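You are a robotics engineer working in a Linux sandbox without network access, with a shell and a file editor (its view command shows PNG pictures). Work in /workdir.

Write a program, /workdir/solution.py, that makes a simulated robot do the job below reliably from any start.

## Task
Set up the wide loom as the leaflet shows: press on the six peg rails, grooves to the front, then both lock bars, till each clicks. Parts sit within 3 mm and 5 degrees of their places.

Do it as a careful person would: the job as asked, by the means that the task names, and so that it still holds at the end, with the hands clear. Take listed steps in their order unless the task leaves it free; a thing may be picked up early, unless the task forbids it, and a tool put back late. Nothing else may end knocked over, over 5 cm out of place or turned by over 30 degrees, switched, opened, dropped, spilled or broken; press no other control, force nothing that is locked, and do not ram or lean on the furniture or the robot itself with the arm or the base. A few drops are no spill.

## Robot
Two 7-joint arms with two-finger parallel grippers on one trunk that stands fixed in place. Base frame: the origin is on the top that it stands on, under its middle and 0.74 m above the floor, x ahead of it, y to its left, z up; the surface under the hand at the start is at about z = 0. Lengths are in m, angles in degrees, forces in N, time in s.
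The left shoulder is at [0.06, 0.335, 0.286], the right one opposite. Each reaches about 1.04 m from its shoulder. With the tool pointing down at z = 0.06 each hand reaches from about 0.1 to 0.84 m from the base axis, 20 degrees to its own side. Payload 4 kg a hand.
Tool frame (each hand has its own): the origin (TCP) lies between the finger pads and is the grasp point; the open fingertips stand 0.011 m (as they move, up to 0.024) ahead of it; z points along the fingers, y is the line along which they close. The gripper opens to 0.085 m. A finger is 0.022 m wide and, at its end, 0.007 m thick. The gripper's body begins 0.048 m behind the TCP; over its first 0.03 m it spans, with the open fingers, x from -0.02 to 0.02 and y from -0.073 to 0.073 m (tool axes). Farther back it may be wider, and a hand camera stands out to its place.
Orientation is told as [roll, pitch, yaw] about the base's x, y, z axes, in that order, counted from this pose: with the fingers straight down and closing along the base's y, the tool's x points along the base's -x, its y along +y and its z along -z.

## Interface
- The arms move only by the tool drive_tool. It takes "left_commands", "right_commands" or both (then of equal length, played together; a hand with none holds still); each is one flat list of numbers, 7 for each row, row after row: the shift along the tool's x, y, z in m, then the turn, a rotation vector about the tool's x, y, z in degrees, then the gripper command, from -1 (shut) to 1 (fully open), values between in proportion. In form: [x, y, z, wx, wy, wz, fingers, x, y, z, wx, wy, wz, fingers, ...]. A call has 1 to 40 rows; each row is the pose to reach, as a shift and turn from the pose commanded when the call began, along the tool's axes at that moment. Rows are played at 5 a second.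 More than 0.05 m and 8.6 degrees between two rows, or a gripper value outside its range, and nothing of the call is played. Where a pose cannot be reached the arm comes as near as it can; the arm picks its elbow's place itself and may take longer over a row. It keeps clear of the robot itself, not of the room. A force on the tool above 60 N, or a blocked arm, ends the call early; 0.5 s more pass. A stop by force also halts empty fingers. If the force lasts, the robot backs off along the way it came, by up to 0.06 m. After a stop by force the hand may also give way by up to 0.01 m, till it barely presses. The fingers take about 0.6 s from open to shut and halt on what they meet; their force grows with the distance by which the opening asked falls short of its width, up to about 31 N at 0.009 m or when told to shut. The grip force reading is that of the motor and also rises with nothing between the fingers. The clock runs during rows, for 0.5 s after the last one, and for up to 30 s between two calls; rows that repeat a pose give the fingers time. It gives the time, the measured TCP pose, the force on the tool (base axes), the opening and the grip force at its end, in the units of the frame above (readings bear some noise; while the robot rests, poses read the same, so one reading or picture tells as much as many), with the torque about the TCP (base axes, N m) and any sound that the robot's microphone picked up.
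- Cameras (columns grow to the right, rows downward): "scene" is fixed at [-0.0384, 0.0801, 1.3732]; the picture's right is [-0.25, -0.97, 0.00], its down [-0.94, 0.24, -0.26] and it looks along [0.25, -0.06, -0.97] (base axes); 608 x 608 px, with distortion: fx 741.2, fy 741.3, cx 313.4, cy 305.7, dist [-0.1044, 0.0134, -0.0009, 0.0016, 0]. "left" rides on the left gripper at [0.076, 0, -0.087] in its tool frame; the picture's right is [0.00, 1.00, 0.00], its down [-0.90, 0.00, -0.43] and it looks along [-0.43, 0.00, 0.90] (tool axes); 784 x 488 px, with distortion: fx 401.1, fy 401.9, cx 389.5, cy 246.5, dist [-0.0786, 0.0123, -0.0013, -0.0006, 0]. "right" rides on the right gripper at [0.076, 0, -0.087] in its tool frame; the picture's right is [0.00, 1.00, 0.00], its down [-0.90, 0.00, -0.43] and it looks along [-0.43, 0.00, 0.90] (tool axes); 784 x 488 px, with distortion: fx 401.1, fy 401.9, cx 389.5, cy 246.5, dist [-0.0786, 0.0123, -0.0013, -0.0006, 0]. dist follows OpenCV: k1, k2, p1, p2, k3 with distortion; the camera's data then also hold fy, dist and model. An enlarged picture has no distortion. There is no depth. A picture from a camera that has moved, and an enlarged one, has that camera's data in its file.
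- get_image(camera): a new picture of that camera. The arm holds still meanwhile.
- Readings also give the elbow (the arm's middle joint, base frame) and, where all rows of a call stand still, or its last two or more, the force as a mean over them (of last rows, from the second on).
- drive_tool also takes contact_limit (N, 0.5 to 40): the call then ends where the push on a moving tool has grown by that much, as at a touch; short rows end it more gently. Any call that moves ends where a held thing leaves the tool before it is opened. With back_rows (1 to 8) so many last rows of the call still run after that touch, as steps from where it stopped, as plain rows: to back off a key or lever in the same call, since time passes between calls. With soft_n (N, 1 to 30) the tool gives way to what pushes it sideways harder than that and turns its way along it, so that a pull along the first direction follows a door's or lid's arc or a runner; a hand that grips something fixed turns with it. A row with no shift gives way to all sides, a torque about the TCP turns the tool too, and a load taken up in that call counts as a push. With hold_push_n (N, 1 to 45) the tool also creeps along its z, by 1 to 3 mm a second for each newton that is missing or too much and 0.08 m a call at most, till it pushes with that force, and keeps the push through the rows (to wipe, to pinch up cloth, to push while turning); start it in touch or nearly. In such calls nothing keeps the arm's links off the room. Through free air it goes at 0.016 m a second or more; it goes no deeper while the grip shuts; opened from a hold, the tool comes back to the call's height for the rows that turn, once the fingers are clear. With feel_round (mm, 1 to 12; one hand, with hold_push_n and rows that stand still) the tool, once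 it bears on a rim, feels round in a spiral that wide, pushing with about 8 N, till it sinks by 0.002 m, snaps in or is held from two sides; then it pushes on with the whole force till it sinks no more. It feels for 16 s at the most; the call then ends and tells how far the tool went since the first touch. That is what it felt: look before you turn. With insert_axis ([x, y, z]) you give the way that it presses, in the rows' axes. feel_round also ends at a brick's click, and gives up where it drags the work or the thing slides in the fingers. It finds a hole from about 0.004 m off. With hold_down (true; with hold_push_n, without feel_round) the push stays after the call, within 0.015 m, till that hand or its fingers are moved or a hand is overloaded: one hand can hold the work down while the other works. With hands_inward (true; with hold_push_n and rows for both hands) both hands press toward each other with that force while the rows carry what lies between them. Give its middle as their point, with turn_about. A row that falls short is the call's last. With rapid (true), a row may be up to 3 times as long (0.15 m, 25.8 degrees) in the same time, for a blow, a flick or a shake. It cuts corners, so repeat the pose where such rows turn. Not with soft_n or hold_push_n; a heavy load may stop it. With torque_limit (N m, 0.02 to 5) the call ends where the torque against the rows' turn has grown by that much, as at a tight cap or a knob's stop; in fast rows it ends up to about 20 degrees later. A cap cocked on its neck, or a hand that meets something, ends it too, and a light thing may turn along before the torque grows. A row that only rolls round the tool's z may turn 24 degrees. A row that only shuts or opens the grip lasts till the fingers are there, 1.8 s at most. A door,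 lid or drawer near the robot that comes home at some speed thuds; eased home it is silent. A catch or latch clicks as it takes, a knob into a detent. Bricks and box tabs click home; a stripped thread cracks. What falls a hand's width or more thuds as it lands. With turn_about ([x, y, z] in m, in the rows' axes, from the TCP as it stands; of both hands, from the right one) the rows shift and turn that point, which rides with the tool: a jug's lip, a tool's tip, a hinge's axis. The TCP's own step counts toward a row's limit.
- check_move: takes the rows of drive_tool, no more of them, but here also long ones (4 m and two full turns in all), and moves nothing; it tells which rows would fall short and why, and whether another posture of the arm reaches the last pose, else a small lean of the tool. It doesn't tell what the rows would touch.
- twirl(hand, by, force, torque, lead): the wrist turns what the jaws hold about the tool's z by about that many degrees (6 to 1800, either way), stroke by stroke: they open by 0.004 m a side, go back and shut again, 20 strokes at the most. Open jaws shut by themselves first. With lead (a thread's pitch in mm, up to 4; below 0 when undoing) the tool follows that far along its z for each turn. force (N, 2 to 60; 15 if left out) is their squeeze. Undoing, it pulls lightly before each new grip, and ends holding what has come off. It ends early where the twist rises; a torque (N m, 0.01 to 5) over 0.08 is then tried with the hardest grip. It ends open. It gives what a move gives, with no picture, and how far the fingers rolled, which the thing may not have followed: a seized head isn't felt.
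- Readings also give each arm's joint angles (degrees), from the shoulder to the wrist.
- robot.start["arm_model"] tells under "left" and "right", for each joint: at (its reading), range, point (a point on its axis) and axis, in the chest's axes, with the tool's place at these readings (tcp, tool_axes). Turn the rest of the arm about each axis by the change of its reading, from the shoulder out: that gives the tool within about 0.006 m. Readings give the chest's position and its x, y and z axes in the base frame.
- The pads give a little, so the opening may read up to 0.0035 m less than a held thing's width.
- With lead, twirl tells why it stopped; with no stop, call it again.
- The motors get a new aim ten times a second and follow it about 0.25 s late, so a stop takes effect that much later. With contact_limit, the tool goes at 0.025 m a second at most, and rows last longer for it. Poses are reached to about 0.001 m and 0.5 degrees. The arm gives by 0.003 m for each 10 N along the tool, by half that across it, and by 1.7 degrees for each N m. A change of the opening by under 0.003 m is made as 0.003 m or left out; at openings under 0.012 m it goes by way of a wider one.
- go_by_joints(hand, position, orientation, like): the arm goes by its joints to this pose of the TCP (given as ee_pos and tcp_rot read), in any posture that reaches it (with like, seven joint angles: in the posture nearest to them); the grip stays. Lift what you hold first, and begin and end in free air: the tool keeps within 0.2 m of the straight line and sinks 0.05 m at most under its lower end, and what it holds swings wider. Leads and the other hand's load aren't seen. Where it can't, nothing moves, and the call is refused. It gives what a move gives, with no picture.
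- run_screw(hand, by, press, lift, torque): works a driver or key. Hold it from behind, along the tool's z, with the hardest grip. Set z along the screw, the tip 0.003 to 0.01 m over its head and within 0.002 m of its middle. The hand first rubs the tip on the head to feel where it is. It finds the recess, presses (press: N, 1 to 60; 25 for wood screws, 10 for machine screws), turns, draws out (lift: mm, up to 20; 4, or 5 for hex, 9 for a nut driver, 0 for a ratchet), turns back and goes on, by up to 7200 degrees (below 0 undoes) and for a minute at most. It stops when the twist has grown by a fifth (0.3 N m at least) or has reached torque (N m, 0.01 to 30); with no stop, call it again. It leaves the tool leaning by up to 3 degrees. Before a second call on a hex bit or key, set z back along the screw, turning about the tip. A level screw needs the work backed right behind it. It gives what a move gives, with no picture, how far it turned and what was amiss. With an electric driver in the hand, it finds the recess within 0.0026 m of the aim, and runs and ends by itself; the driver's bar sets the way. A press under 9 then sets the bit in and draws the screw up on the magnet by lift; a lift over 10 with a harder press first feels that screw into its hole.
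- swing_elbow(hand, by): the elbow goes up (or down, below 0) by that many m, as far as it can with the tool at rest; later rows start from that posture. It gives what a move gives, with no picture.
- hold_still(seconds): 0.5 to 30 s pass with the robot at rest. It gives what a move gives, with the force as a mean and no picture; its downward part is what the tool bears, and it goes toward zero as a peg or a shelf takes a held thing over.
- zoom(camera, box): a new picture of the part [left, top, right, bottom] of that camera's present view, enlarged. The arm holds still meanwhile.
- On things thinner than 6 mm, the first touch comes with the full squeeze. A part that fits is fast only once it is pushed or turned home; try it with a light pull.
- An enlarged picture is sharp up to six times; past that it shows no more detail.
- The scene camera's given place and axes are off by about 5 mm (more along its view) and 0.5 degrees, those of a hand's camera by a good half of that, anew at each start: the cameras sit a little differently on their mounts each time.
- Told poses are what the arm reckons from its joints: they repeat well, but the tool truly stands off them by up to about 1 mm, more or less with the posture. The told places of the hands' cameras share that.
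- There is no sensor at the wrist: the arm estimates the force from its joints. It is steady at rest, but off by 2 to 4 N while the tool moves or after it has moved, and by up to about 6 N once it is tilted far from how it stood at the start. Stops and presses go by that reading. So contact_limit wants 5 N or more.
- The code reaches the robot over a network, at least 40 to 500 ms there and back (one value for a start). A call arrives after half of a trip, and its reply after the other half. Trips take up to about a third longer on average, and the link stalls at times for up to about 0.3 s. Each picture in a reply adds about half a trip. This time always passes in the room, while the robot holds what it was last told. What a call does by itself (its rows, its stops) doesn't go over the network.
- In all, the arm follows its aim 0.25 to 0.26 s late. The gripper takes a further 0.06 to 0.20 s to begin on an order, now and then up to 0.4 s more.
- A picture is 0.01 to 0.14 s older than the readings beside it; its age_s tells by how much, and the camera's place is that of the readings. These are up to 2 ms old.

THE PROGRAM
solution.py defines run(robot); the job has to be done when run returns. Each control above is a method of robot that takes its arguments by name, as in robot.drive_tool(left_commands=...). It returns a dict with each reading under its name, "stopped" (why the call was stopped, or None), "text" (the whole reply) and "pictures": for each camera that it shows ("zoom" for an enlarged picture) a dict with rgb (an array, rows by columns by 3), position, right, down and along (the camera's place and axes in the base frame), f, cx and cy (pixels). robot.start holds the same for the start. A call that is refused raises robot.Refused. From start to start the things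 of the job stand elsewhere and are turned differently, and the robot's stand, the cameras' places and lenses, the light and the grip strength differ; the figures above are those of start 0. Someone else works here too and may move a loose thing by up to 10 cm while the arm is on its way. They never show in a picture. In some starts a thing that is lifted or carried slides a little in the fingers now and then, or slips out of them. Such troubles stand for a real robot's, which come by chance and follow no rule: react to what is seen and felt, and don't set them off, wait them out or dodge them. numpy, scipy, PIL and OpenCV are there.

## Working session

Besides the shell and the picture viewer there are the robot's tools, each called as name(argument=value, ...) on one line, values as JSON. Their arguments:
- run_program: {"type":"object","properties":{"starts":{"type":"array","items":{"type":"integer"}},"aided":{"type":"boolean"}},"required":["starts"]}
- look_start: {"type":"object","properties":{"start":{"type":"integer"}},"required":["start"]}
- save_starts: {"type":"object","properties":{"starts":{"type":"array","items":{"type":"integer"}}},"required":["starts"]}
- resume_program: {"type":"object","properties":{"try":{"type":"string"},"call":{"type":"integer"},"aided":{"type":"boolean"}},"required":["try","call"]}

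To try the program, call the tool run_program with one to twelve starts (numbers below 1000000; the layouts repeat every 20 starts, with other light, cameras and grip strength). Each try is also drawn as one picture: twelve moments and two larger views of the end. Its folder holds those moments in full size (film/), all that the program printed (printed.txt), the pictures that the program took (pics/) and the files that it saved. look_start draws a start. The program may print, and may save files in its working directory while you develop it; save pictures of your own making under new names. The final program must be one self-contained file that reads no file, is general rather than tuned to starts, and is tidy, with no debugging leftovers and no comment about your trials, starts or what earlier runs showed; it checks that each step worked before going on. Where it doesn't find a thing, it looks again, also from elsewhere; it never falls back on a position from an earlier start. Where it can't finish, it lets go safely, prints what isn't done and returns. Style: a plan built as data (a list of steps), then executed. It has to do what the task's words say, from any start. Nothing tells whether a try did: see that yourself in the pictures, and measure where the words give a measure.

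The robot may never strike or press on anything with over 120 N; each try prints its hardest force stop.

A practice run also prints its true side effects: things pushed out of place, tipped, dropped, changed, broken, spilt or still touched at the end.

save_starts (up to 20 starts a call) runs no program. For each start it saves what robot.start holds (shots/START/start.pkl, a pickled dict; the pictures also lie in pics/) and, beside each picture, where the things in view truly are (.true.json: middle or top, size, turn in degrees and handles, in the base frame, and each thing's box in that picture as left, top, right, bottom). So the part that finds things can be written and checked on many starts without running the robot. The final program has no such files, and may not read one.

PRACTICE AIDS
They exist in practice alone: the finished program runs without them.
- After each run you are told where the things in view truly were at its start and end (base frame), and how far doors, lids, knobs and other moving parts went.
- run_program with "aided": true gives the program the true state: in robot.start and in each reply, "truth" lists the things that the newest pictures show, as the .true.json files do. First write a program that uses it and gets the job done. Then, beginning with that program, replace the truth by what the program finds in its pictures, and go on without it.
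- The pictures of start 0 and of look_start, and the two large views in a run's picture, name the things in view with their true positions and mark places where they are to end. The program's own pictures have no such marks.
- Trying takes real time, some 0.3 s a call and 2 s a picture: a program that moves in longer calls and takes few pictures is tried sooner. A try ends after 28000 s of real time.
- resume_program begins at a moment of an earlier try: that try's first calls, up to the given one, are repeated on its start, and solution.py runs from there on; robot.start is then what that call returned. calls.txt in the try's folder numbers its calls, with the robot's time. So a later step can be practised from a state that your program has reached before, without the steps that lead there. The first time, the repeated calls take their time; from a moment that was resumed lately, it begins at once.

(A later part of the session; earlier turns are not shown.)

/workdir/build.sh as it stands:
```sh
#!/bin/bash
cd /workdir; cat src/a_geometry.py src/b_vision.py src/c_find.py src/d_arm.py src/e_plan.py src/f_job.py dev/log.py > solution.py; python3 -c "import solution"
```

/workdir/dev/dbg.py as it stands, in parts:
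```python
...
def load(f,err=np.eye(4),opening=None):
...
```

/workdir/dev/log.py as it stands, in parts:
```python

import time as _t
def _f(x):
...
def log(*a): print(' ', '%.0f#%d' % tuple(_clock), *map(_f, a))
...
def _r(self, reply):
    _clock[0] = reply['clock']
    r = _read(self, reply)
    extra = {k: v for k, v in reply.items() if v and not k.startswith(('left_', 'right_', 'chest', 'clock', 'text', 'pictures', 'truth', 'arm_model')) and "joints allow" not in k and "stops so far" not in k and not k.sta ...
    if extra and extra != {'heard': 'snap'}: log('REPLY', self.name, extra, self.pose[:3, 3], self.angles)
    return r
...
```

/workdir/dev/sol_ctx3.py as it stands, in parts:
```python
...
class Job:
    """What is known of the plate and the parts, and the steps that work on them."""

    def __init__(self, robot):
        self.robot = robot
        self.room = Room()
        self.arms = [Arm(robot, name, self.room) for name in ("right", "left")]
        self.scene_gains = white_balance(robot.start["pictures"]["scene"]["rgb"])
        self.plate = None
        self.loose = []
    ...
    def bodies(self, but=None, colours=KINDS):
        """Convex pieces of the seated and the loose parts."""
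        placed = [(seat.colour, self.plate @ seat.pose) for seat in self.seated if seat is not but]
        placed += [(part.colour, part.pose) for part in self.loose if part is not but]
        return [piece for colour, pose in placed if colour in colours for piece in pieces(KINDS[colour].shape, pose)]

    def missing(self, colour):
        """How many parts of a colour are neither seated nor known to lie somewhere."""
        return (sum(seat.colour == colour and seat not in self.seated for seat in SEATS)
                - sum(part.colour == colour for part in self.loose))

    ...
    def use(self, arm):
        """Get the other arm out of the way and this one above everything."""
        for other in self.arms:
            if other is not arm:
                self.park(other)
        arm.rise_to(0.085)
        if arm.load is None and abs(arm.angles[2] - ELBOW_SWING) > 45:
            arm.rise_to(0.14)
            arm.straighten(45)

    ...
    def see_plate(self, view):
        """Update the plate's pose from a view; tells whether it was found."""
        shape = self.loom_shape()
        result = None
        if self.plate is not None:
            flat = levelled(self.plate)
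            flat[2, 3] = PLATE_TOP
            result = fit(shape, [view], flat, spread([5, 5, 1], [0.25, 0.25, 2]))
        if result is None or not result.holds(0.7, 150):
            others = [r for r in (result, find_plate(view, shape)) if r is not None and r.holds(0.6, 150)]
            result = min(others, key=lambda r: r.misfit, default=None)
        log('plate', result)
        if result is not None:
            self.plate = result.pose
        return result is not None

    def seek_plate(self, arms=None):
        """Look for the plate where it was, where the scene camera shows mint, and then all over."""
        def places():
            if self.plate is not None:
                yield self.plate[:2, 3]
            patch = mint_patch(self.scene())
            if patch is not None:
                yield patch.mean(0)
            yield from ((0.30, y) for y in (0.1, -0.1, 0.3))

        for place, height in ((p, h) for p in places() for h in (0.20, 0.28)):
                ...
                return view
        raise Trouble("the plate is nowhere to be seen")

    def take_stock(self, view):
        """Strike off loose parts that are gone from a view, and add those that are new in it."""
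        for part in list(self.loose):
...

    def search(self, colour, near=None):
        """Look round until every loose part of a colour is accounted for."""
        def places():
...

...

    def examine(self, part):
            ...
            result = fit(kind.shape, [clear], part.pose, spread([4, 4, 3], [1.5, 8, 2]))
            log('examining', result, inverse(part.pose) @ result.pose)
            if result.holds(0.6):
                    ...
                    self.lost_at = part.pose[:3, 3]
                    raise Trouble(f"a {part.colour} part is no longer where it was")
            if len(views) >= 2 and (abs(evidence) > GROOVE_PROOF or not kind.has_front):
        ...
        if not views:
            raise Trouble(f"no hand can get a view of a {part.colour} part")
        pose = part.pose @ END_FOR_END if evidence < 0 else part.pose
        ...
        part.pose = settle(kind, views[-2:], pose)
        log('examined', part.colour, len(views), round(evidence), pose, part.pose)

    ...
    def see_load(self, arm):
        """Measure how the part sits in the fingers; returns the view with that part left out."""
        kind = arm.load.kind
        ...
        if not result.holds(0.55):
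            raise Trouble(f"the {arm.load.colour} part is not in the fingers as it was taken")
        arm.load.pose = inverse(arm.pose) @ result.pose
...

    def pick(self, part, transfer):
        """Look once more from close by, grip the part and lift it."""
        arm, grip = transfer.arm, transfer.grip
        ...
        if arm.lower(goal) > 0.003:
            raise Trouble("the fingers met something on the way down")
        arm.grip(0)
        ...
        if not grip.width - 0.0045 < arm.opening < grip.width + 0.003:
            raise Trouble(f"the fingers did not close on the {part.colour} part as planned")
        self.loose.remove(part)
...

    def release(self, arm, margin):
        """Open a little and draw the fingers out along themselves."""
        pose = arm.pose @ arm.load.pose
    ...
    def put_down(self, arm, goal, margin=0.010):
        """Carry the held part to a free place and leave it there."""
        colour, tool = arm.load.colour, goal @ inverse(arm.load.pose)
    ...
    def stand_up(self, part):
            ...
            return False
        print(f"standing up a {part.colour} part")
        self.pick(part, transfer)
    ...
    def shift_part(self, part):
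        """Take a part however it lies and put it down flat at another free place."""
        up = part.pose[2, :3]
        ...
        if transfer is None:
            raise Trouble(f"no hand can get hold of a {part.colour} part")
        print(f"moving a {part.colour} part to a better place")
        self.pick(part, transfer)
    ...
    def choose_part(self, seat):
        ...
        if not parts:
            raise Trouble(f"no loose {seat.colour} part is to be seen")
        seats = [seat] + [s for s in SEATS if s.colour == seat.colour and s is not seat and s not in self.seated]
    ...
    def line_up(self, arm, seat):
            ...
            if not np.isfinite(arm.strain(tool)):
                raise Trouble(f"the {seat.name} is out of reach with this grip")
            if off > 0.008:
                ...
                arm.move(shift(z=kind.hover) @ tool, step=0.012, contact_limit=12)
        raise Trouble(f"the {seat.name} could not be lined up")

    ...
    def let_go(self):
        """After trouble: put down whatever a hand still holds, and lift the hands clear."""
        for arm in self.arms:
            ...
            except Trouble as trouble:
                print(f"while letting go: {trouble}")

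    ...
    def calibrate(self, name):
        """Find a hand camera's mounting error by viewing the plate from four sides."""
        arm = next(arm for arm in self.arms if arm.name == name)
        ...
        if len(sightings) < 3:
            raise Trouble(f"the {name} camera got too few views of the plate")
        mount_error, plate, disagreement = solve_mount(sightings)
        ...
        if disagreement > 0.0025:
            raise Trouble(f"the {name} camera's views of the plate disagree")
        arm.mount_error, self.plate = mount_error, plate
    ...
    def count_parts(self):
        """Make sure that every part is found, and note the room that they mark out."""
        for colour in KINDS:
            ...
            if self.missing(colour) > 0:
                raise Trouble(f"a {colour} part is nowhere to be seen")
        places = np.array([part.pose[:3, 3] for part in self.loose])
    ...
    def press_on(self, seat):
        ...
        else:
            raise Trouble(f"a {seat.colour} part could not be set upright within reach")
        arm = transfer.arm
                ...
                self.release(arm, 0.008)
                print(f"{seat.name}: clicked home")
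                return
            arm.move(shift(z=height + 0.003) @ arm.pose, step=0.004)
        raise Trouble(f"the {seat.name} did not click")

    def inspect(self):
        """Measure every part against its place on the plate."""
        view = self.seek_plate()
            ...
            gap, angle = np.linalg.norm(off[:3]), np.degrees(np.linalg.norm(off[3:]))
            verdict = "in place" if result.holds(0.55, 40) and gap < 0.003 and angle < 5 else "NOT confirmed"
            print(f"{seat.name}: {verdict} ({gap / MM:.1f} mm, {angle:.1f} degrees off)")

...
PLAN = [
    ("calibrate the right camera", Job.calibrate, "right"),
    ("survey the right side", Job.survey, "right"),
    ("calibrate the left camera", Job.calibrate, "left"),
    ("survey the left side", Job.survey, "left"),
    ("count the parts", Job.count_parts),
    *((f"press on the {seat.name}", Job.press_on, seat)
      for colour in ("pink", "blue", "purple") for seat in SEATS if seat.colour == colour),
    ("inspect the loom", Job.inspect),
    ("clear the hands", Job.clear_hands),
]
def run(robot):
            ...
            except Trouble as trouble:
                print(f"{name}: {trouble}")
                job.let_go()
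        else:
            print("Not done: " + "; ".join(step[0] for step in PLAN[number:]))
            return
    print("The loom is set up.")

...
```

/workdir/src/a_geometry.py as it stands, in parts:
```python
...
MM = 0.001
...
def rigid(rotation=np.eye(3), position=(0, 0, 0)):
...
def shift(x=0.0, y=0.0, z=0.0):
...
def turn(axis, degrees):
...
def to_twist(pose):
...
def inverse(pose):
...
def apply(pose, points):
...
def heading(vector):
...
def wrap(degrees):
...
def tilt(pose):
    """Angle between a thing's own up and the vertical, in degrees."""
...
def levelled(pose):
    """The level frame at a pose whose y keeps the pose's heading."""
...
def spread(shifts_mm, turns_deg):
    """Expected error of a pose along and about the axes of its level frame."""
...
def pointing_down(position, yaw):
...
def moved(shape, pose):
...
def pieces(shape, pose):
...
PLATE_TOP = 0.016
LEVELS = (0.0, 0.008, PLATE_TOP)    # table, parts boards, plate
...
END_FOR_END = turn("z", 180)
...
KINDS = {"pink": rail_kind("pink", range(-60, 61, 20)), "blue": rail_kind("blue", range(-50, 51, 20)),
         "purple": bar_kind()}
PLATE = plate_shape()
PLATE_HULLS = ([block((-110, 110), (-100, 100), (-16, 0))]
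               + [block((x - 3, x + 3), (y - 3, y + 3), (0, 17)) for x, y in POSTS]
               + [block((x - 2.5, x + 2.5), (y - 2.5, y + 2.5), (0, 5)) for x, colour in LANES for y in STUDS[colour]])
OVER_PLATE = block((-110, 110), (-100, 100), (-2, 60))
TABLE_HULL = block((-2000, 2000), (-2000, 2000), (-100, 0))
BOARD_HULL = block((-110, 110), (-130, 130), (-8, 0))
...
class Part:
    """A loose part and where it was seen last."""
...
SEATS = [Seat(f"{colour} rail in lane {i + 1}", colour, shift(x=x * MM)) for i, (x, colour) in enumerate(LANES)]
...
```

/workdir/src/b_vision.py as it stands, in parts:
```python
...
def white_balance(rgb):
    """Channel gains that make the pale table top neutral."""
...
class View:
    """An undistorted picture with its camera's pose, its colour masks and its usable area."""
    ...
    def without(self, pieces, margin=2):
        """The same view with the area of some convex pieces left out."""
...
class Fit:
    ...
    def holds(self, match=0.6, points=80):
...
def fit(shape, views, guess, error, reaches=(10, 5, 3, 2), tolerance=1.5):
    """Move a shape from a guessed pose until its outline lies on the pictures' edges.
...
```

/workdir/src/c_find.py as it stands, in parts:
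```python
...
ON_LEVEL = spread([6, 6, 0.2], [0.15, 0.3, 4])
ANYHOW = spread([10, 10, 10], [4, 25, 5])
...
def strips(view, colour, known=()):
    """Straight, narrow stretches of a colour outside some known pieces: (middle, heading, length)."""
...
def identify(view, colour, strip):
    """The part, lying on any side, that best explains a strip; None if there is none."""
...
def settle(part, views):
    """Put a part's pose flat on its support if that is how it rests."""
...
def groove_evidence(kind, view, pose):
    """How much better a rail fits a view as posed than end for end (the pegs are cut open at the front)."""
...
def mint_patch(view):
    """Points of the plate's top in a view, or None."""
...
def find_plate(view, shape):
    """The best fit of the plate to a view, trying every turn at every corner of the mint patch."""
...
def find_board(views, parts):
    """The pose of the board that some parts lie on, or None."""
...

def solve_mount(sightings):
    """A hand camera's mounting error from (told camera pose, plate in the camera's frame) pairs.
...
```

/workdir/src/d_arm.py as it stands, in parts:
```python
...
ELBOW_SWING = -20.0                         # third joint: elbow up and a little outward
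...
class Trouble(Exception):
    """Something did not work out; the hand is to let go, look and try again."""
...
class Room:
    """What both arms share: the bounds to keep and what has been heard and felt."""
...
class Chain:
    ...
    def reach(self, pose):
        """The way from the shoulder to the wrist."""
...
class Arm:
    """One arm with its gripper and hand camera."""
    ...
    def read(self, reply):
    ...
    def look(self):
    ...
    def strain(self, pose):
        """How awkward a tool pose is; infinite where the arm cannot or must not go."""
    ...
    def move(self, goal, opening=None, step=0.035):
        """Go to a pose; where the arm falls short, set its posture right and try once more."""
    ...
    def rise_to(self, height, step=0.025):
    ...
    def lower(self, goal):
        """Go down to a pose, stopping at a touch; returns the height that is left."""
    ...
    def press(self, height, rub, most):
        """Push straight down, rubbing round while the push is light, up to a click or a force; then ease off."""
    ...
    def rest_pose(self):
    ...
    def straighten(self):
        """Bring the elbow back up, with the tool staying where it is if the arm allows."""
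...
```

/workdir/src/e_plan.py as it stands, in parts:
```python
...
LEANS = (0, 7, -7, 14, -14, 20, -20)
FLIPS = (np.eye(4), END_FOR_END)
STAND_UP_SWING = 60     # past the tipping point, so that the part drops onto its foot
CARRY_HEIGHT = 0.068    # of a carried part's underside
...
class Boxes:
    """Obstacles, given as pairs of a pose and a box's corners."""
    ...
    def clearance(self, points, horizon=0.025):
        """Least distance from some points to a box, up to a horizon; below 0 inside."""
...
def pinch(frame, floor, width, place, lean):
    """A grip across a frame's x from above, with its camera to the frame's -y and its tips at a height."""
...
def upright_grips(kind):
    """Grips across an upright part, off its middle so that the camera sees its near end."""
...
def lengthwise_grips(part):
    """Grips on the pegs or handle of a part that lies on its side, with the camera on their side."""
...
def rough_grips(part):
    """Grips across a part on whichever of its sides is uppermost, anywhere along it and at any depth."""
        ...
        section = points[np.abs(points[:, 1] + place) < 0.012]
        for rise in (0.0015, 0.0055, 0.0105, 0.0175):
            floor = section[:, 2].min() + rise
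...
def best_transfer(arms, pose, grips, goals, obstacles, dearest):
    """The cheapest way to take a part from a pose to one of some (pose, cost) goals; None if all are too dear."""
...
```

```bash
cd /workdir && sed -i 's/for rise in (0.0015, 0.0055, 0.0105, 0.0175):/for rise in (0.0015, 0.0055, 0.0088, 0.0105, 0.0175):/' src/e_plan.py && cat > src/f_job.py <<'EOF'


# ---------------------------------------------------------------- the job

NARROW = 0.024          # opening that leaves the hand camera a free view to both sides
GROOVE_PROOF = 25.0     # evidence needed for a rail's direction
PRESS_IN_HAND, PRESS_ON_TOP = 28.0, 38.0    # newtons
ALL_ROUND = range(0, 360, 30)
TRIES = 12


class Job:
    """What is known of the plate and the parts, and the steps that work on them."""

    def __init__(self, robot):
        self.robot = robot
        self.room = Room()
        self.arms = [Arm(robot, name, self.room) for name in ("right", "left")]
        self.scene_gains = white_balance(robot.start["pictures"]["scene"]["rgb"])
        self.plate = None
        self.boards = []
        self.loose = []
        self.seated = []
        self.spots = []     # level places on the boards where rails lay

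    # ---- what is where

    def at_seat(self, seat):
        return Part(seat.colour, self.plate @ seat.pose)

    def parts(self, but=None):
        """The seated and the loose parts."""
        return ([self.at_seat(seat) for seat in self.seated if seat is not but]
                + [part for part in self.loose if part is not but])

    def loom_shape(self):
        return PLATE + [solid for seat in self.seated for solid in moved(KINDS[seat.colour].shape, seat.pose)]

    def obstacles(self, but=None, with_supports=True):
        boxes = [(self.plate, hull) for hull in PLATE_HULLS]
        boxes += [(part.pose, hull) for part in self.parts(but) for hull in part.kind.hulls]
        if with_supports:
            boxes += [(np.eye(4), TABLE_HULL)] + [(board, BOARD_HULL) for board in self.boards]
        return Boxes(boxes)

    def bodies(self, colour=None):
        """Convex pieces of the known parts, or of those of one colour."""
        return [piece for part in self.parts() if colour in (None, part.colour)
                for piece in pieces(part.kind.shape, part.pose)]

    def clear_view(self, view, part, but=None):
        """A view without the other parts that may hide a part or blend into it."""
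        level = part.lowest + 0.005
        return view.without([piece for other in self.parts(but or part) for piece in pieces(other.kind.shape, other.pose)
                             if other.colour == part.colour or piece[:, 2].max() > level])

    def on_loom(self, part):
        return Boxes([(self.plate, OVER_PLATE)]).clearance(part.points) < 0

    def missing(self, colour):
        """How many parts of a colour are neither seated nor known to lie somewhere."""
        return sum(seat.colour == colour for seat in SEATS) - sum(part.colour == colour for part in self.parts())

    def scene(self):
        return View(self.robot.get_image(camera="scene")["pictures"]["scene"], self.scene_gains)

    # ---- moving the hands about

    def park(self, arm):
        if not arm.parked:
            arm.rise_to(0.13)
            arm.move(arm.rest_pose(), NARROW if arm.load is None else None)
            if abs(arm.angles[2] - ELBOW_SWING) > 25:
                arm.straighten()
            arm.parked = True

    def use(self, arm):
        """Get the other arm out of the way and this one above everything."""
        for other in self.arms:
            if other is not arm:
                self.park(other)
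        arm.rise_to(0.085)
        if arm.load is None and abs(arm.angles[2] - ELBOW_SWING) > 45:
            arm.straighten()

    def look_at(self, point, height, yaws=ALL_ROUND, aside=0.0, arms=None):
        """A view from a hand whose camera has a point in the free upper part of its picture; None if out of reach."""
        target, options = shift(*point[:2]), []
        for arm, yaw, extra, lean in itertools.product(arms or self.arms, yaws, (0, 0.04, 0.08), (0, 10, 20)):
            pose = pointing_down((0, 0, height + extra), yaw) @ shift(x=0.36 * (height + extra + 0.07) - 0.076)
            pose = shift(*turn("z", yaws[0])[:3, 1] * aside) @ pose
            outward = turn("z", heading(target[:3, 3] - arm.chain.shoulder))
            pose = target @ outward @ turn("y", lean) @ inverse(outward) @ pose
            turning = abs(wrap(yaw - heading(-arm.pose[:3, 0])))
            options.append((20 * extra + 0.03 * lean + 0.3 * arm.parked + 0.003 * turning
                            + 2 * np.linalg.norm(arm.chain.reach(pose)), arm, pose))
        best = (np.inf, None, None)
        for cost, arm, pose in sorted(options, key=lambda option: option[0]):
            if cost < best[0]:
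                best = min(best, (cost + arm.strain(pose), arm, pose), key=lambda option: option[0])
        _, arm, pose = best
        if arm is None:
            return None
        self.use(arm)
        arm.move(pose, NARROW if arm.load is None else None)
        return arm.look()

    # ---- finding the plate and the parts

    def see_plate(self, view):
        """Update the plate's pose from a view; tells whether it was found."""
        shape = self.loom_shape()
        result = None
        if self.plate is not None:
            view = view.without([piece for part in self.loose for piece in pieces(part.kind.shape, part.pose)])
            flat = levelled(self.plate)
            flat[2, 3] = PLATE_TOP
            result = fit(shape, [view], flat, spread([5, 5, 1], [0.25, 0.25, 2]))
        if result is None or not result.holds(0.7, 150):
            others = [r for r in (result, find_plate(view, shape)) if r is not None and r.holds(0.6, 150)]
            result = min(others, key=lambda r: r.misfit, default=None)
        log('plate', result, result and result.pose)
        if result is not None:
            self.plate = result.pose
        return result is not None

    def seek_plate(self, arms=None):
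        """Look for the plate where it was, where the scene camera shows mint, and then all over."""
        def places():
            if self.plate is not None:
                yield self.plate[:2, 3]
            patch = mint_patch(self.scene())
            if patch is not None:
                yield patch.mean(0)
            yield from ((0.30, y) for y in (0.1, -0.1, 0.3))

        for place, height in ((p, h) for p in places() for h in (0.18, 0.26)):
            view = self.look_at(place, height, arms=arms)
            if view is None:
                continue
            for arm in arms or ():
                if arm.load is not None:
                    view = view.without(pieces(arm.load.kind.shape, arm.pose @ arm.load.pose), 6)
            if self.see_plate(view):
                return view
        raise Trouble("the plate is nowhere to be seen")

    def take_stock(self, view):
        """Strike off loose parts that are gone from a view, and add those that are new in it."""
        for part in list(self.loose):
            result = fit(part.kind.shape, [self.clear_view(view, part)], part.pose, spread([3, 3, 2], [1, 4, 2]), (6, 3, 2))
            if result.points > 100 and not result.holds(0.55):
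                self.loose.remove(part)
        for colour in KINDS:
            arrows = pieces([solid for solid in PLATE if solid.colour == colour], self.plate)
            for strip in strips(view, colour, self.bodies(colour) + arrows):
                part = identify(view.without(self.bodies(colour)), colour, strip)
                if part is None:
                    continue
                clear = self.clear_view(view, part)
                result = fit(part.kind.shape, [clear], part.pose, ANYHOW, (5, 3, 2))
                log('new', colour, result, result.pose)
                if result.holds(0.72, 120):
                    self.loose.append(Part(colour, result.pose, stray=bool(self.spots)))
                    settle(self.loose[-1], [clear])

    def search(self, colour):
        """Look round until every loose part of a colour is accounted for."""
        def places():
            if self.room.lost_at is not None:
                yield self.room.lost_at, 0.18, ALL_ROUND
            for arm in self.arms:
                self.park(arm)
            hints = [strip for strip in strips(self.scene(), colour, self.bodies(colour))
                     if strip[0][0] < self.room.front + 0.03 and strip[2] > 0.06]
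            for middle, angle, _ in sorted(hints, key=lambda s: abs(s[2] - KINDS[colour].length))[:3]:
                yield middle, 0.15, (angle + 90, angle - 90)
                yield middle, 0.15, (angle, angle + 180)
            for yaws in ((180, 150, 210), (90, -90)):
                for aside in (0.0, -0.2, 0.2, -0.36, 0.36):
                    yield (0.30, self.plate[1, 3] + aside), 0.22, yaws

        for place, height, yaws in places():
            view = self.look_at(place, height, yaws)
            if view is not None:
                self.see_plate(view)
                self.take_stock(view)
            if self.missing(colour) <= 0:
                break
        self.room.lost_at = None

    def examine(self, part):
        """Measure a part from both sides and, for an upright rail, tell which way its grooves face."""
        kind, views, evidence, misses = part.kind, [], 0.0, 0
        needs_front = kind.has_front and part.side == 0
        axis = heading(part.pose[:3, 1])
        for aside, yaws in ((0.11, (axis, axis + 180)), (-0.11, (axis, axis + 180)),
                            (0.0, (axis + 90,)), (0.0, (axis - 90,)), (0.0, (axis + 45, axis - 135))):
            view = self.look_at(part.pose[:3, 3], 0.11 + part.lowest, yaws, aside)
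            if view is None:
                continue
            clear = self.clear_view(view, part)
            result = fit(kind.shape, [clear], part.pose, spread([4, 4, 3], [1.5, 8, 2]))
            log('examining', result, inverse(part.pose) @ result.pose)
            if result.holds(0.6):
                views.append(clear)
                evidence += groove_evidence(kind, clear, result.pose) if needs_front else 0.0
            elif result.points > 80:
                misses += 1
                if misses > 1 or result.match < 0.35:
                    self.loose.remove(part)
                    self.room.lost_at = part.pose[:3, 3]
                    raise Trouble(f"a {part.colour} part is no longer where it was")
            if len(views) >= 2 and (abs(evidence) > GROOVE_PROOF or not needs_front):
                break
        if not views:
            raise Trouble(f"no hand can get a view of a {part.colour} part")
        part.pose = fit(kind.shape, views[-2:], part.pose @ FLIPS[int(evidence < 0)], ANYHOW, (6, 4, 3, 2)).pose
        settle(part, views[-2:])
        log('examined', part.colour, len(views), round(evidence), part.pose)

    # ---- taking and putting down

    def see_load(self, arm):
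        """Measure how the part sits in the fingers; returns the view with that part left out."""
        kind, view = arm.load.kind, arm.look()
        held = arm.pose @ arm.load.pose
        clear = [self.clear_view(view, Part(arm.load.colour, held))]
        result = fit(kind.shape, clear, held, spread([1.5, 6, 2], [3, 0.2, 1]), (30, 12, 5, 3, 2))
        slide = to_twist(inverse(held) @ result.pose)
        if not result.holds(0.8) or np.abs(slide).max() > 0.05 or np.abs(slide[:3]).max() > 0.004:
            for pitch, along in itertools.product((0, -10, 10, -22, 22), (0, -0.012, 0.012)):
                other = fit(kind.shape, clear, held @ shift(y=along) @ turn("x", pitch),
                            spread([2, 8, 4], [5, 1, 2]), (40, 20, 10, 5, 3, 2))
                if other.points > 80 and other.misfit < result.misfit - 0.08:
                    result = other
        log('load', result, inverse(held) @ result.pose, arm.opening)
        if not result.holds(0.55, 60):
            raise Trouble(f"the {arm.load.colour} part is not in the fingers as it was taken")
        arm.load.pose = inverse(arm.pose) @ result.pose
        return view.without(pieces(kind.shape, result.pose), 3)

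    def pick(self, part, transfer):
        """Look once more from close by, grip the part and lift it."""
        arm, grip = transfer.arm, transfer.grip
        self.use(arm)
        above = shift(z=0.05) @ part.pose @ grip.pose
        arm.move(shift(z=max(0.09 - above[2, 3], 0)) @ above, grip.opening)
        result = fit(part.kind.shape, [self.clear_view(arm.look(), part)], part.pose, ON_LEVEL)
        log('pick', arm.name, result, inverse(part.pose) @ result.pose, grip.pose, grip.width, grip.cost, transfer.cost)
        if result.points > 60:
            if result.match < 0.55 or np.linalg.norm(result.pose[:3, 3] - part.pose[:3, 3]) > 0.006:
                arm.shunned.append(part.pose @ grip.pose)
                raise Trouble(f"a {part.colour} part is not under the hand as expected")
            part.pose = result.pose
        goal = part.pose @ grip.pose
        arm.move(shift(z=0.03) @ goal, step=0.015)
        if arm.lower(goal) > 0.003:
            arm.shunned.append(goal)
            raise Trouble("the fingers met something on the way down")
        arm.grip(0)
        log('grip', arm.opening, arm.pose[:3, 3] - goal[:3, 3], arm.force)
        if arm.opening < 0.004 or abs(arm.opening - grip.width) > grip.slack:
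            arm.shunned.append(goal)
            raise Trouble(f"the fingers did not close on the {part.colour} part as planned")
        self.loose.remove(part)
        arm.load = Part(part.colour, inverse(grip.pose))
        arm.rise_to(arm.pose[2, 3] + max(CARRY_HEIGHT - part.lowest, 0.04), step=0.015)

    def release(self, arm, margin):
        """Open a little and draw the fingers out along themselves."""
        self.room.lost_at = (arm.pose @ arm.load.pose)[:3, 3]
        arm.load = None
        arm.grip(arm.opening + margin)
        arm.move(arm.pose @ shift(z=-0.045), step=0.012)
        arm.rise_to(0.09)

    def put_down(self, arm, goal, margin=0.010):
        """Carry the held part to a free place and leave it there."""
        tool = goal @ inverse(arm.load.pose)
        arm.move(shift(z=CARRY_HEIGHT - LEVELS[1]) @ tool)
        arm.lower(shift(z=0.0007) @ tool)
        self.release(arm, margin)

    def free_spots(self, part, roll):
        """(pose, cost) of the places on the boards where a part fits, resting with a roll about its length."""
        kind, spots = part.kind, [(spot, 1.0) for spot in self.spots]
        if abs(part.pose[2, 1]) < 1e-3 and abs(part.lowest - LEVELS[1]) < 1e-3:
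            middle = apply(part.pose, [0, 0, kind.height / 2])
            spots.append((shift(*middle[:2], LEVELS[1]) @ rigid(levelled(part.pose)[:3, :3]), 0.0))
        rolled = turn("y", roll) @ shift(z=-kind.height / 2)
        rolled = shift(z=-Part(part.colour, rolled).lowest) @ rolled
        obstacles, goals = self.obstacles(part, with_supports=False), []
        for (spot, cost), flip, across, along in itertools.product(
                spots, FLIPS, (0, -0.012, 0.012, -0.024, 0.024), (0, 0.02)):
            goal = spot @ flip @ shift(across, along) @ rolled
            gap = obstacles.clearance(apply(goal, kind.points))
            if gap > 0.006:
                goals.append((goal, cost + 20 * (abs(across) + abs(along)) + 150 * max(0.022 - gap, 0)))
        return goals

    def stand_up(self, part):
        """Take a part that lies on its side by its pegs or handle and tip it onto its foot, if there is room."""
        goals = self.free_spots(part, np.sign(part.side) * (90 - STAND_UP_SWING))
        transfer = best_transfer(self.arms, part.pose, lengthwise_grips(part), goals, self.obstacles(part), 8)
        if transfer is not None:
            print(f"standing up a {part.colour} part")
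            self.pick(part, transfer)
            self.put_down(transfer.arm, transfer.goal, 0.005)
        return transfer is not None

    def shift_part(self, part):
        """Take a part however it lies and put it down flat at another free place."""
        goals = [(goal, cost) for goal, cost in self.free_spots(part, np.clip(part.side, -145, 145))
                 if np.linalg.norm((goal - part.pose)[:2, 3]) > 0.03]
        transfer = best_transfer(self.arms, part.pose, rough_grips(part), goals, self.obstacles(part), 30)
        if transfer is None:
            raise Trouble(f"no hand can get hold of a {part.colour} part")
        print(f"moving a {part.colour} part to a better place")
        self.pick(part, transfer)
        self.put_down(transfer.arm, transfer.goal)

    def let_go(self):
        """After trouble: put down whatever a hand still holds, and lift the hands clear."""
        for arm, gently in itertools.product(self.arms, (True, False)):
            try:
                if arm.load is None and arm.pose[2, 3] < 0.08:
                    arm.grip(arm.opening + 0.006 * gently)
                elif arm.load is not None:
                    arm.rise_to(0.10)
                    part = Part(arm.load.colour, arm.pose @ arm.load.pose)
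                    goals = [(goal, cost + arm.strain(goal @ inverse(arm.load.pose)))
                             for goal, cost in self.free_spots(part, np.clip(part.side, -145, 145))]
                    goal, cost = min(goals, key=lambda g: g[1], default=(None, np.inf))
                    if gently and np.isfinite(cost):
                        self.put_down(arm, goal)
                    else:
                        arm.lower(shift(z=-part.lowest) @ arm.pose)
                        self.release(arm, 0.010)
                arm.rise_to(0.10)
            except Trouble as trouble:
                print(f"while letting go: {trouble}")

    # ---- pressing on

    def plan_seating(self, part, seat):
        goals = [(self.plate @ seat.pose @ flip, 0.0) for flip in FLIPS[:1 if part.kind.has_front else 2]]
        return best_transfer(self.arms, part.pose, upright_grips(part.kind), goals, self.obstacles(part), 12)

    def choose_part(self, seat):
        """The part to deal with next: one that is in the way or astray, else by the shortest ways to the seats."""
        parts = [part for part in self.loose if part.colour == seat.colour]
        first = [part for part in self.loose if self.on_loom(part)] or [part for part in parts if part.stray]
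        if first:
            return max(first, key=lambda part: part.pose[2, 3])
        if not parts:
            raise Trouble(f"no loose {seat.colour} part is to be seen")
        seats = [seat] + [s for s in SEATS if s.colour == seat.colour and s is not seat and s not in self.seated]
        places = [self.at_seat(s).pose[:3, 3] for s in seats]

        def way(part, place):
            shoulder = min((arm.chain.shoulder for arm in self.arms), key=lambda s: abs(s[1] - part.pose[1, 3]))
            cramped = max(0.28 - np.linalg.norm((place - shoulder)[:2]), 0)
            return np.sum((part.pose[:3, 3] - place) ** 2) + 2 * cramped

        return min(itertools.permutations(parts),
                   key=lambda order: sum(way(part, place) for part, place in zip(order, places)))[0]

    def fetch(self, seat):
        """Bring a part for a seat above it, setting parts right first if need be; returns the arm that holds it."""
        for _ in range(5):
            if self.missing(seat.colour) > 0:
                self.search(seat.colour)
            part = self.choose_part(seat)
            self.examine(part)
            ready = part.colour == seat.colour and tilt(part.pose) < 20
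            transfer = self.plan_seating(part, seat) if ready else None
            if transfer is not None:
                self.pick(part, transfer)
                transfer.arm.move(shift(z=CARRY_HEIGHT - transfer.goal[2, 3]) @ transfer.goal @ transfer.grip.pose)
                return transfer.arm
            if not (abs(part.pose[2, 0]) > 0.9 and self.stand_up(part)):
                self.shift_part(part)
            self.search(part.colour)
        raise Trouble(f"a {seat.colour} part could not be set upright within reach")

    def line_up(self, arm, seat):
        """Bring the held part just above its seat, going by pictures that show both; returns its height."""
        kind = arm.load.kind
        for number in range(10):
            view = self.see_load(arm)
            if not self.see_plate(view):
                self.seek_plate([arm])
            held, goal = arm.pose @ arm.load.pose, self.at_seat(seat).pose
            if not kind.has_front and held[:3, 1] @ goal[:3, 1] < 0:
                goal = goal @ END_FOR_END
            ends = apply(inverse(goal) @ held, [[0, -kind.length / 2, 0], [0, kind.length / 2, 0]])
            off = np.abs(np.r_[ends[:, 0], ends[:, 1].mean()]).max()
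            log('line up', round(off * 1e3, 2), inverse(goal) @ held)
            if off < 0.001 + 0.0001 * number and np.abs(ends[:, 2] - kind.hover).max() < 0.004:
                return ends[:, 2].mean()
            tool = goal @ inverse(arm.load.pose)
            if not np.isfinite(arm.strain(tool)):
                raise Trouble(f"the {seat.name} is out of reach with this grip")
            if off > 0.008 or ends[:, 2].mean() > CARRY_HEIGHT:
                arm.rise_to(arm.pose[2, 3] + CARRY_HEIGHT - held[2, 3])
                arm.move(shift(z=CARRY_HEIGHT - goal[2, 3]) @ tool)
            elif arm.lower(shift(z=kind.hover) @ tool) > 0.004:
                arm.rise_to(arm.pose[2, 3] + 0.012)
        raise Trouble(f"the {seat.name} could not be lined up")

    def push_home(self, seat):
        """Press with shut fingertips on a part that stands in its seat; tells whether it stands there."""
        part = self.at_seat(seat)
        top = part.pose @ shift(0, part.kind.press_place, part.kind.height)
        options = [(arm, pinch(top @ flip, 0, 0, 0, lean), 0.1 * abs(lean) + 0.3 * arm.parked)
                   for arm in self.arms for flip in FLIPS for lean in LEANS]
        arm, tool, _ = min(options, key=lambda option: option[0].strain(option[1]) + option[2])
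        self.use(arm)
        arm.move(shift(z=0.05) @ tool, 0)
        result = fit(part.kind.shape, [self.clear_view(arm.look(), part, seat)], part.pose, spread([3, 3, 3], [2, 3, 2]))
        off = to_twist(inverse(part.pose) @ result.pose)
        log('push', result, inverse(part.pose) @ result.pose)
        if result.points > 60 and (result.match < 0.55 or np.abs(off[:2]).max() > 0.003 or tilt(result.pose) > 10):
            return False
        arm.move(shift(z=0.012) @ tool, step=0.012)
        arm.press(0.012, 0.0015, PRESS_ON_TOP)
        arm.rise_to(0.10)
        return True

    # ---- the steps of the plan

    def calibrate(self, name):
        """Find a hand camera's mounting error by viewing the plate from four sides."""
        arm = next(arm for arm in self.arms if arm.name == name)
        self.seek_plate([arm])
        sightings = []
        facing = heading(self.plate[:3, 3] - arm.chain.shoulder) + 180
        for swing, height, aside in ((-105, 0.16, 0.04), (-35, 0.13, -0.04), (35, 0.17, 0.04), (105, 0.14, -0.04)):
            view = self.look_at(self.plate[:3, 3], height, [facing + swing], aside, [arm])
            result = view and fit(self.loom_shape(), [view], self.plate, spread([10, 10, 8], [1, 1, 2]), (24, 12, 6, 3, 2))
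            if result and not result.holds(0.7, 150):
                result = find_plate(view, self.loom_shape())
            if result:
                log('sighting', result)
                sightings.append((view.told, inverse(view.pose) @ result.pose))
        if len(sightings) < 3:
            raise Trouble(f"the {name} camera got too few views of the plate")
        mount_error, plate, disagreement = solve_mount(sightings)
        log('mount', name, mount_error, plate, disagreement * 1e3)
        if disagreement > 0.0025:
            raise Trouble(f"the {name} camera's views of the plate disagree")
        arm.mount_error, self.plate = mount_error, plate

    def survey(self, name):
        """Note the parts and their board on one hand's side of the plate."""
        arm, views = next(arm for arm in self.arms if arm.name == name), []
        for aside in (0.16, 0.36):
            view = self.look_at((0.33, self.plate[1, 3] + arm.side * aside), 0.24, (180, 150, 210), arms=[arm])
            if view is not None:
                self.take_stock(view)
                views.append(view)
        board = find_board(views, [part for part in self.loose if arm.side * (part.pose - self.plate)[1, 3] > 0])
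        if board is not None:
            self.boards.append(board)

    def count_parts(self):
        """Make sure that every part is found, and note the room that they mark out."""
        for colour in KINDS:
            if self.missing(colour) > 0:
                self.search(colour)
            if self.missing(colour) > 0:
                raise Trouble(f"a {colour} part is nowhere to be seen")
        places = np.array([part.pose[:3, 3] for part in self.loose])
        self.room.front = max(self.room.front, places[:, 0].max() + 0.03)
        self.room.right = min(self.room.right, places[:, 1].min() - 0.28)
        self.spots = [shift(z=LEVELS[1] - part.pose[2, 3]) @ levelled(part.pose)
                      for part in self.loose if part.kind.has_front]

    def press_on(self, seat):
        """Fetch a part of the seat's colour and press it down until it clicks."""
        if seat in self.seated:
            return
        arm = self.fetch(seat)
        clicks = self.room.clicks
        try:
            arm.press(self.line_up(arm, seat), 0.0015, PRESS_IN_HAND)
            if self.room.clicks <= clicks:
                arm.rise_to(arm.pose[2, 3] + arm.load.kind.hover, step=0.004)
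                arm.press(self.line_up(arm, seat), 0.003, PRESS_IN_HAND)
            self.release(arm, 0.006)
            if self.room.clicks <= clicks:
                self.push_home(seat)
        finally:
            if self.room.clicks > clicks:
                self.room.clicks, self.room.lost_at = clicks + 1, None
                self.seated.append(seat)
                print(f"{seat.name}: clicked home")
        if seat not in self.seated:
            raise Trouble(f"the {seat.name} did not click")

    def secure(self, seats):
        """If a part was heard to pop out, find it among some seats and press it home again."""
        for seat in seats:
            if seat in self.seated and self.room.clicks < len(self.seated) and not self.push_home(seat):
                self.seated.remove(seat)
                self.room.lost_at = self.at_seat(seat).pose[:3, 3]
            self.press_on(seat)

    def inspect(self):
        """Measure every part against its place on the plate."""
        view = self.seek_plate()
        for seat in SEATS:
            part = self.at_seat(seat)
            result = fit(part.kind.shape, [self.clear_view(view, part, seat)], part.pose, spread([2, 2, 1], [1, 1, 2]), (6, 3, 2))
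            off = to_twist(inverse(part.pose) @ result.pose)
            gap, angle = np.linalg.norm(off[:3]), np.degrees(np.linalg.norm(off[3:]))
            verdict = "in place" if result.holds(0.55, 40) and gap < 0.003 and angle < 5 else "NOT confirmed"
            print(f"{seat.name}: {verdict} ({gap / MM:.1f} mm, {angle:.1f} degrees off)")

    def clear_hands(self):
        for arm in self.arms:
            self.park(arm)


RAIL_SEATS = [seat for colour in ("pink", "blue") for seat in SEATS if seat.colour == colour]
BAR_SEATS = [seat for seat in SEATS if seat.colour == "purple"]
PLAN = [
    ("calibrate the right camera", Job.calibrate, "right"),
    ("survey the right side", Job.survey, "right"),
    ("calibrate the left camera", Job.calibrate, "left"),
    ("survey the left side", Job.survey, "left"),
    ("count the parts", Job.count_parts),
    *((f"press on the {seat.name}", Job.press_on, seat) for seat in RAIL_SEATS),
    ("make sure that the rails hold", Job.secure, RAIL_SEATS),
    *((f"press on the {seat.name}", Job.press_on, seat) for seat in BAR_SEATS),
    ("make sure that the lock bars hold", Job.secure, BAR_SEATS),
    ("inspect the loom", Job.inspect),
    ("clear the hands", Job.clear_hands),
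]


def run(robot):
    job = Job(robot)
    for number, (name, action, *arguments) in enumerate(PLAN):
        for _ in range(TRIES):
            try:
                action(job, *arguments)
                break
            except Trouble as trouble:
                print(f"{name}: {trouble}")
                job.let_go()
        else:
            print("Not done: " + "; ".join(step[0] for step in PLAN[number:]))
            return
    print("The loom is set up.")
EOF
python3 - <<'EOF'
p='/workdir/dev/log.py'; s=open(p).read()
s=s.replace("import time as _t","import time as _t, warnings as _w\n_w.simplefilter('ignore')")
s=s.replace("extra != {'heard': 'snap'}","extra != {'heard': 'snap'} or extra and 0")
s=s.replace('''and "stops so far" not in k''','''and "stops so far" not in k''')
open(p,'w').write(s)
EOF
./build.sh; python3 -m pyflakes solution.py 2>/dev/null | head
```

```text
(no output)
```

```bash
cd /workdir && python3 - <<'EOF'
p='/workdir/src/f_job.py'; s=open(p).read()
s=s.replace('''                if arm.load is None and arm.pose[2, 3] < 0.08:
                    arm.grip(arm.opening + 0.006 * gently)
''','''                if arm.load is None and arm.asked_opening == 0 and arm.pose[2, 3] < 0.08:
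                    arm.grip(arm.opening + 0.008)
''')
s=s.replace('''        self.spots = [shift(z=LEVELS[1] - part.pose[2, 3])''','''        self.arms[0].parked = False
        self.spots = [shift(z=LEVELS[1] - part.pose[2, 3])''')
open(p,'w').write(s)
EOF
./build.sh
```

```text
(no output)
```

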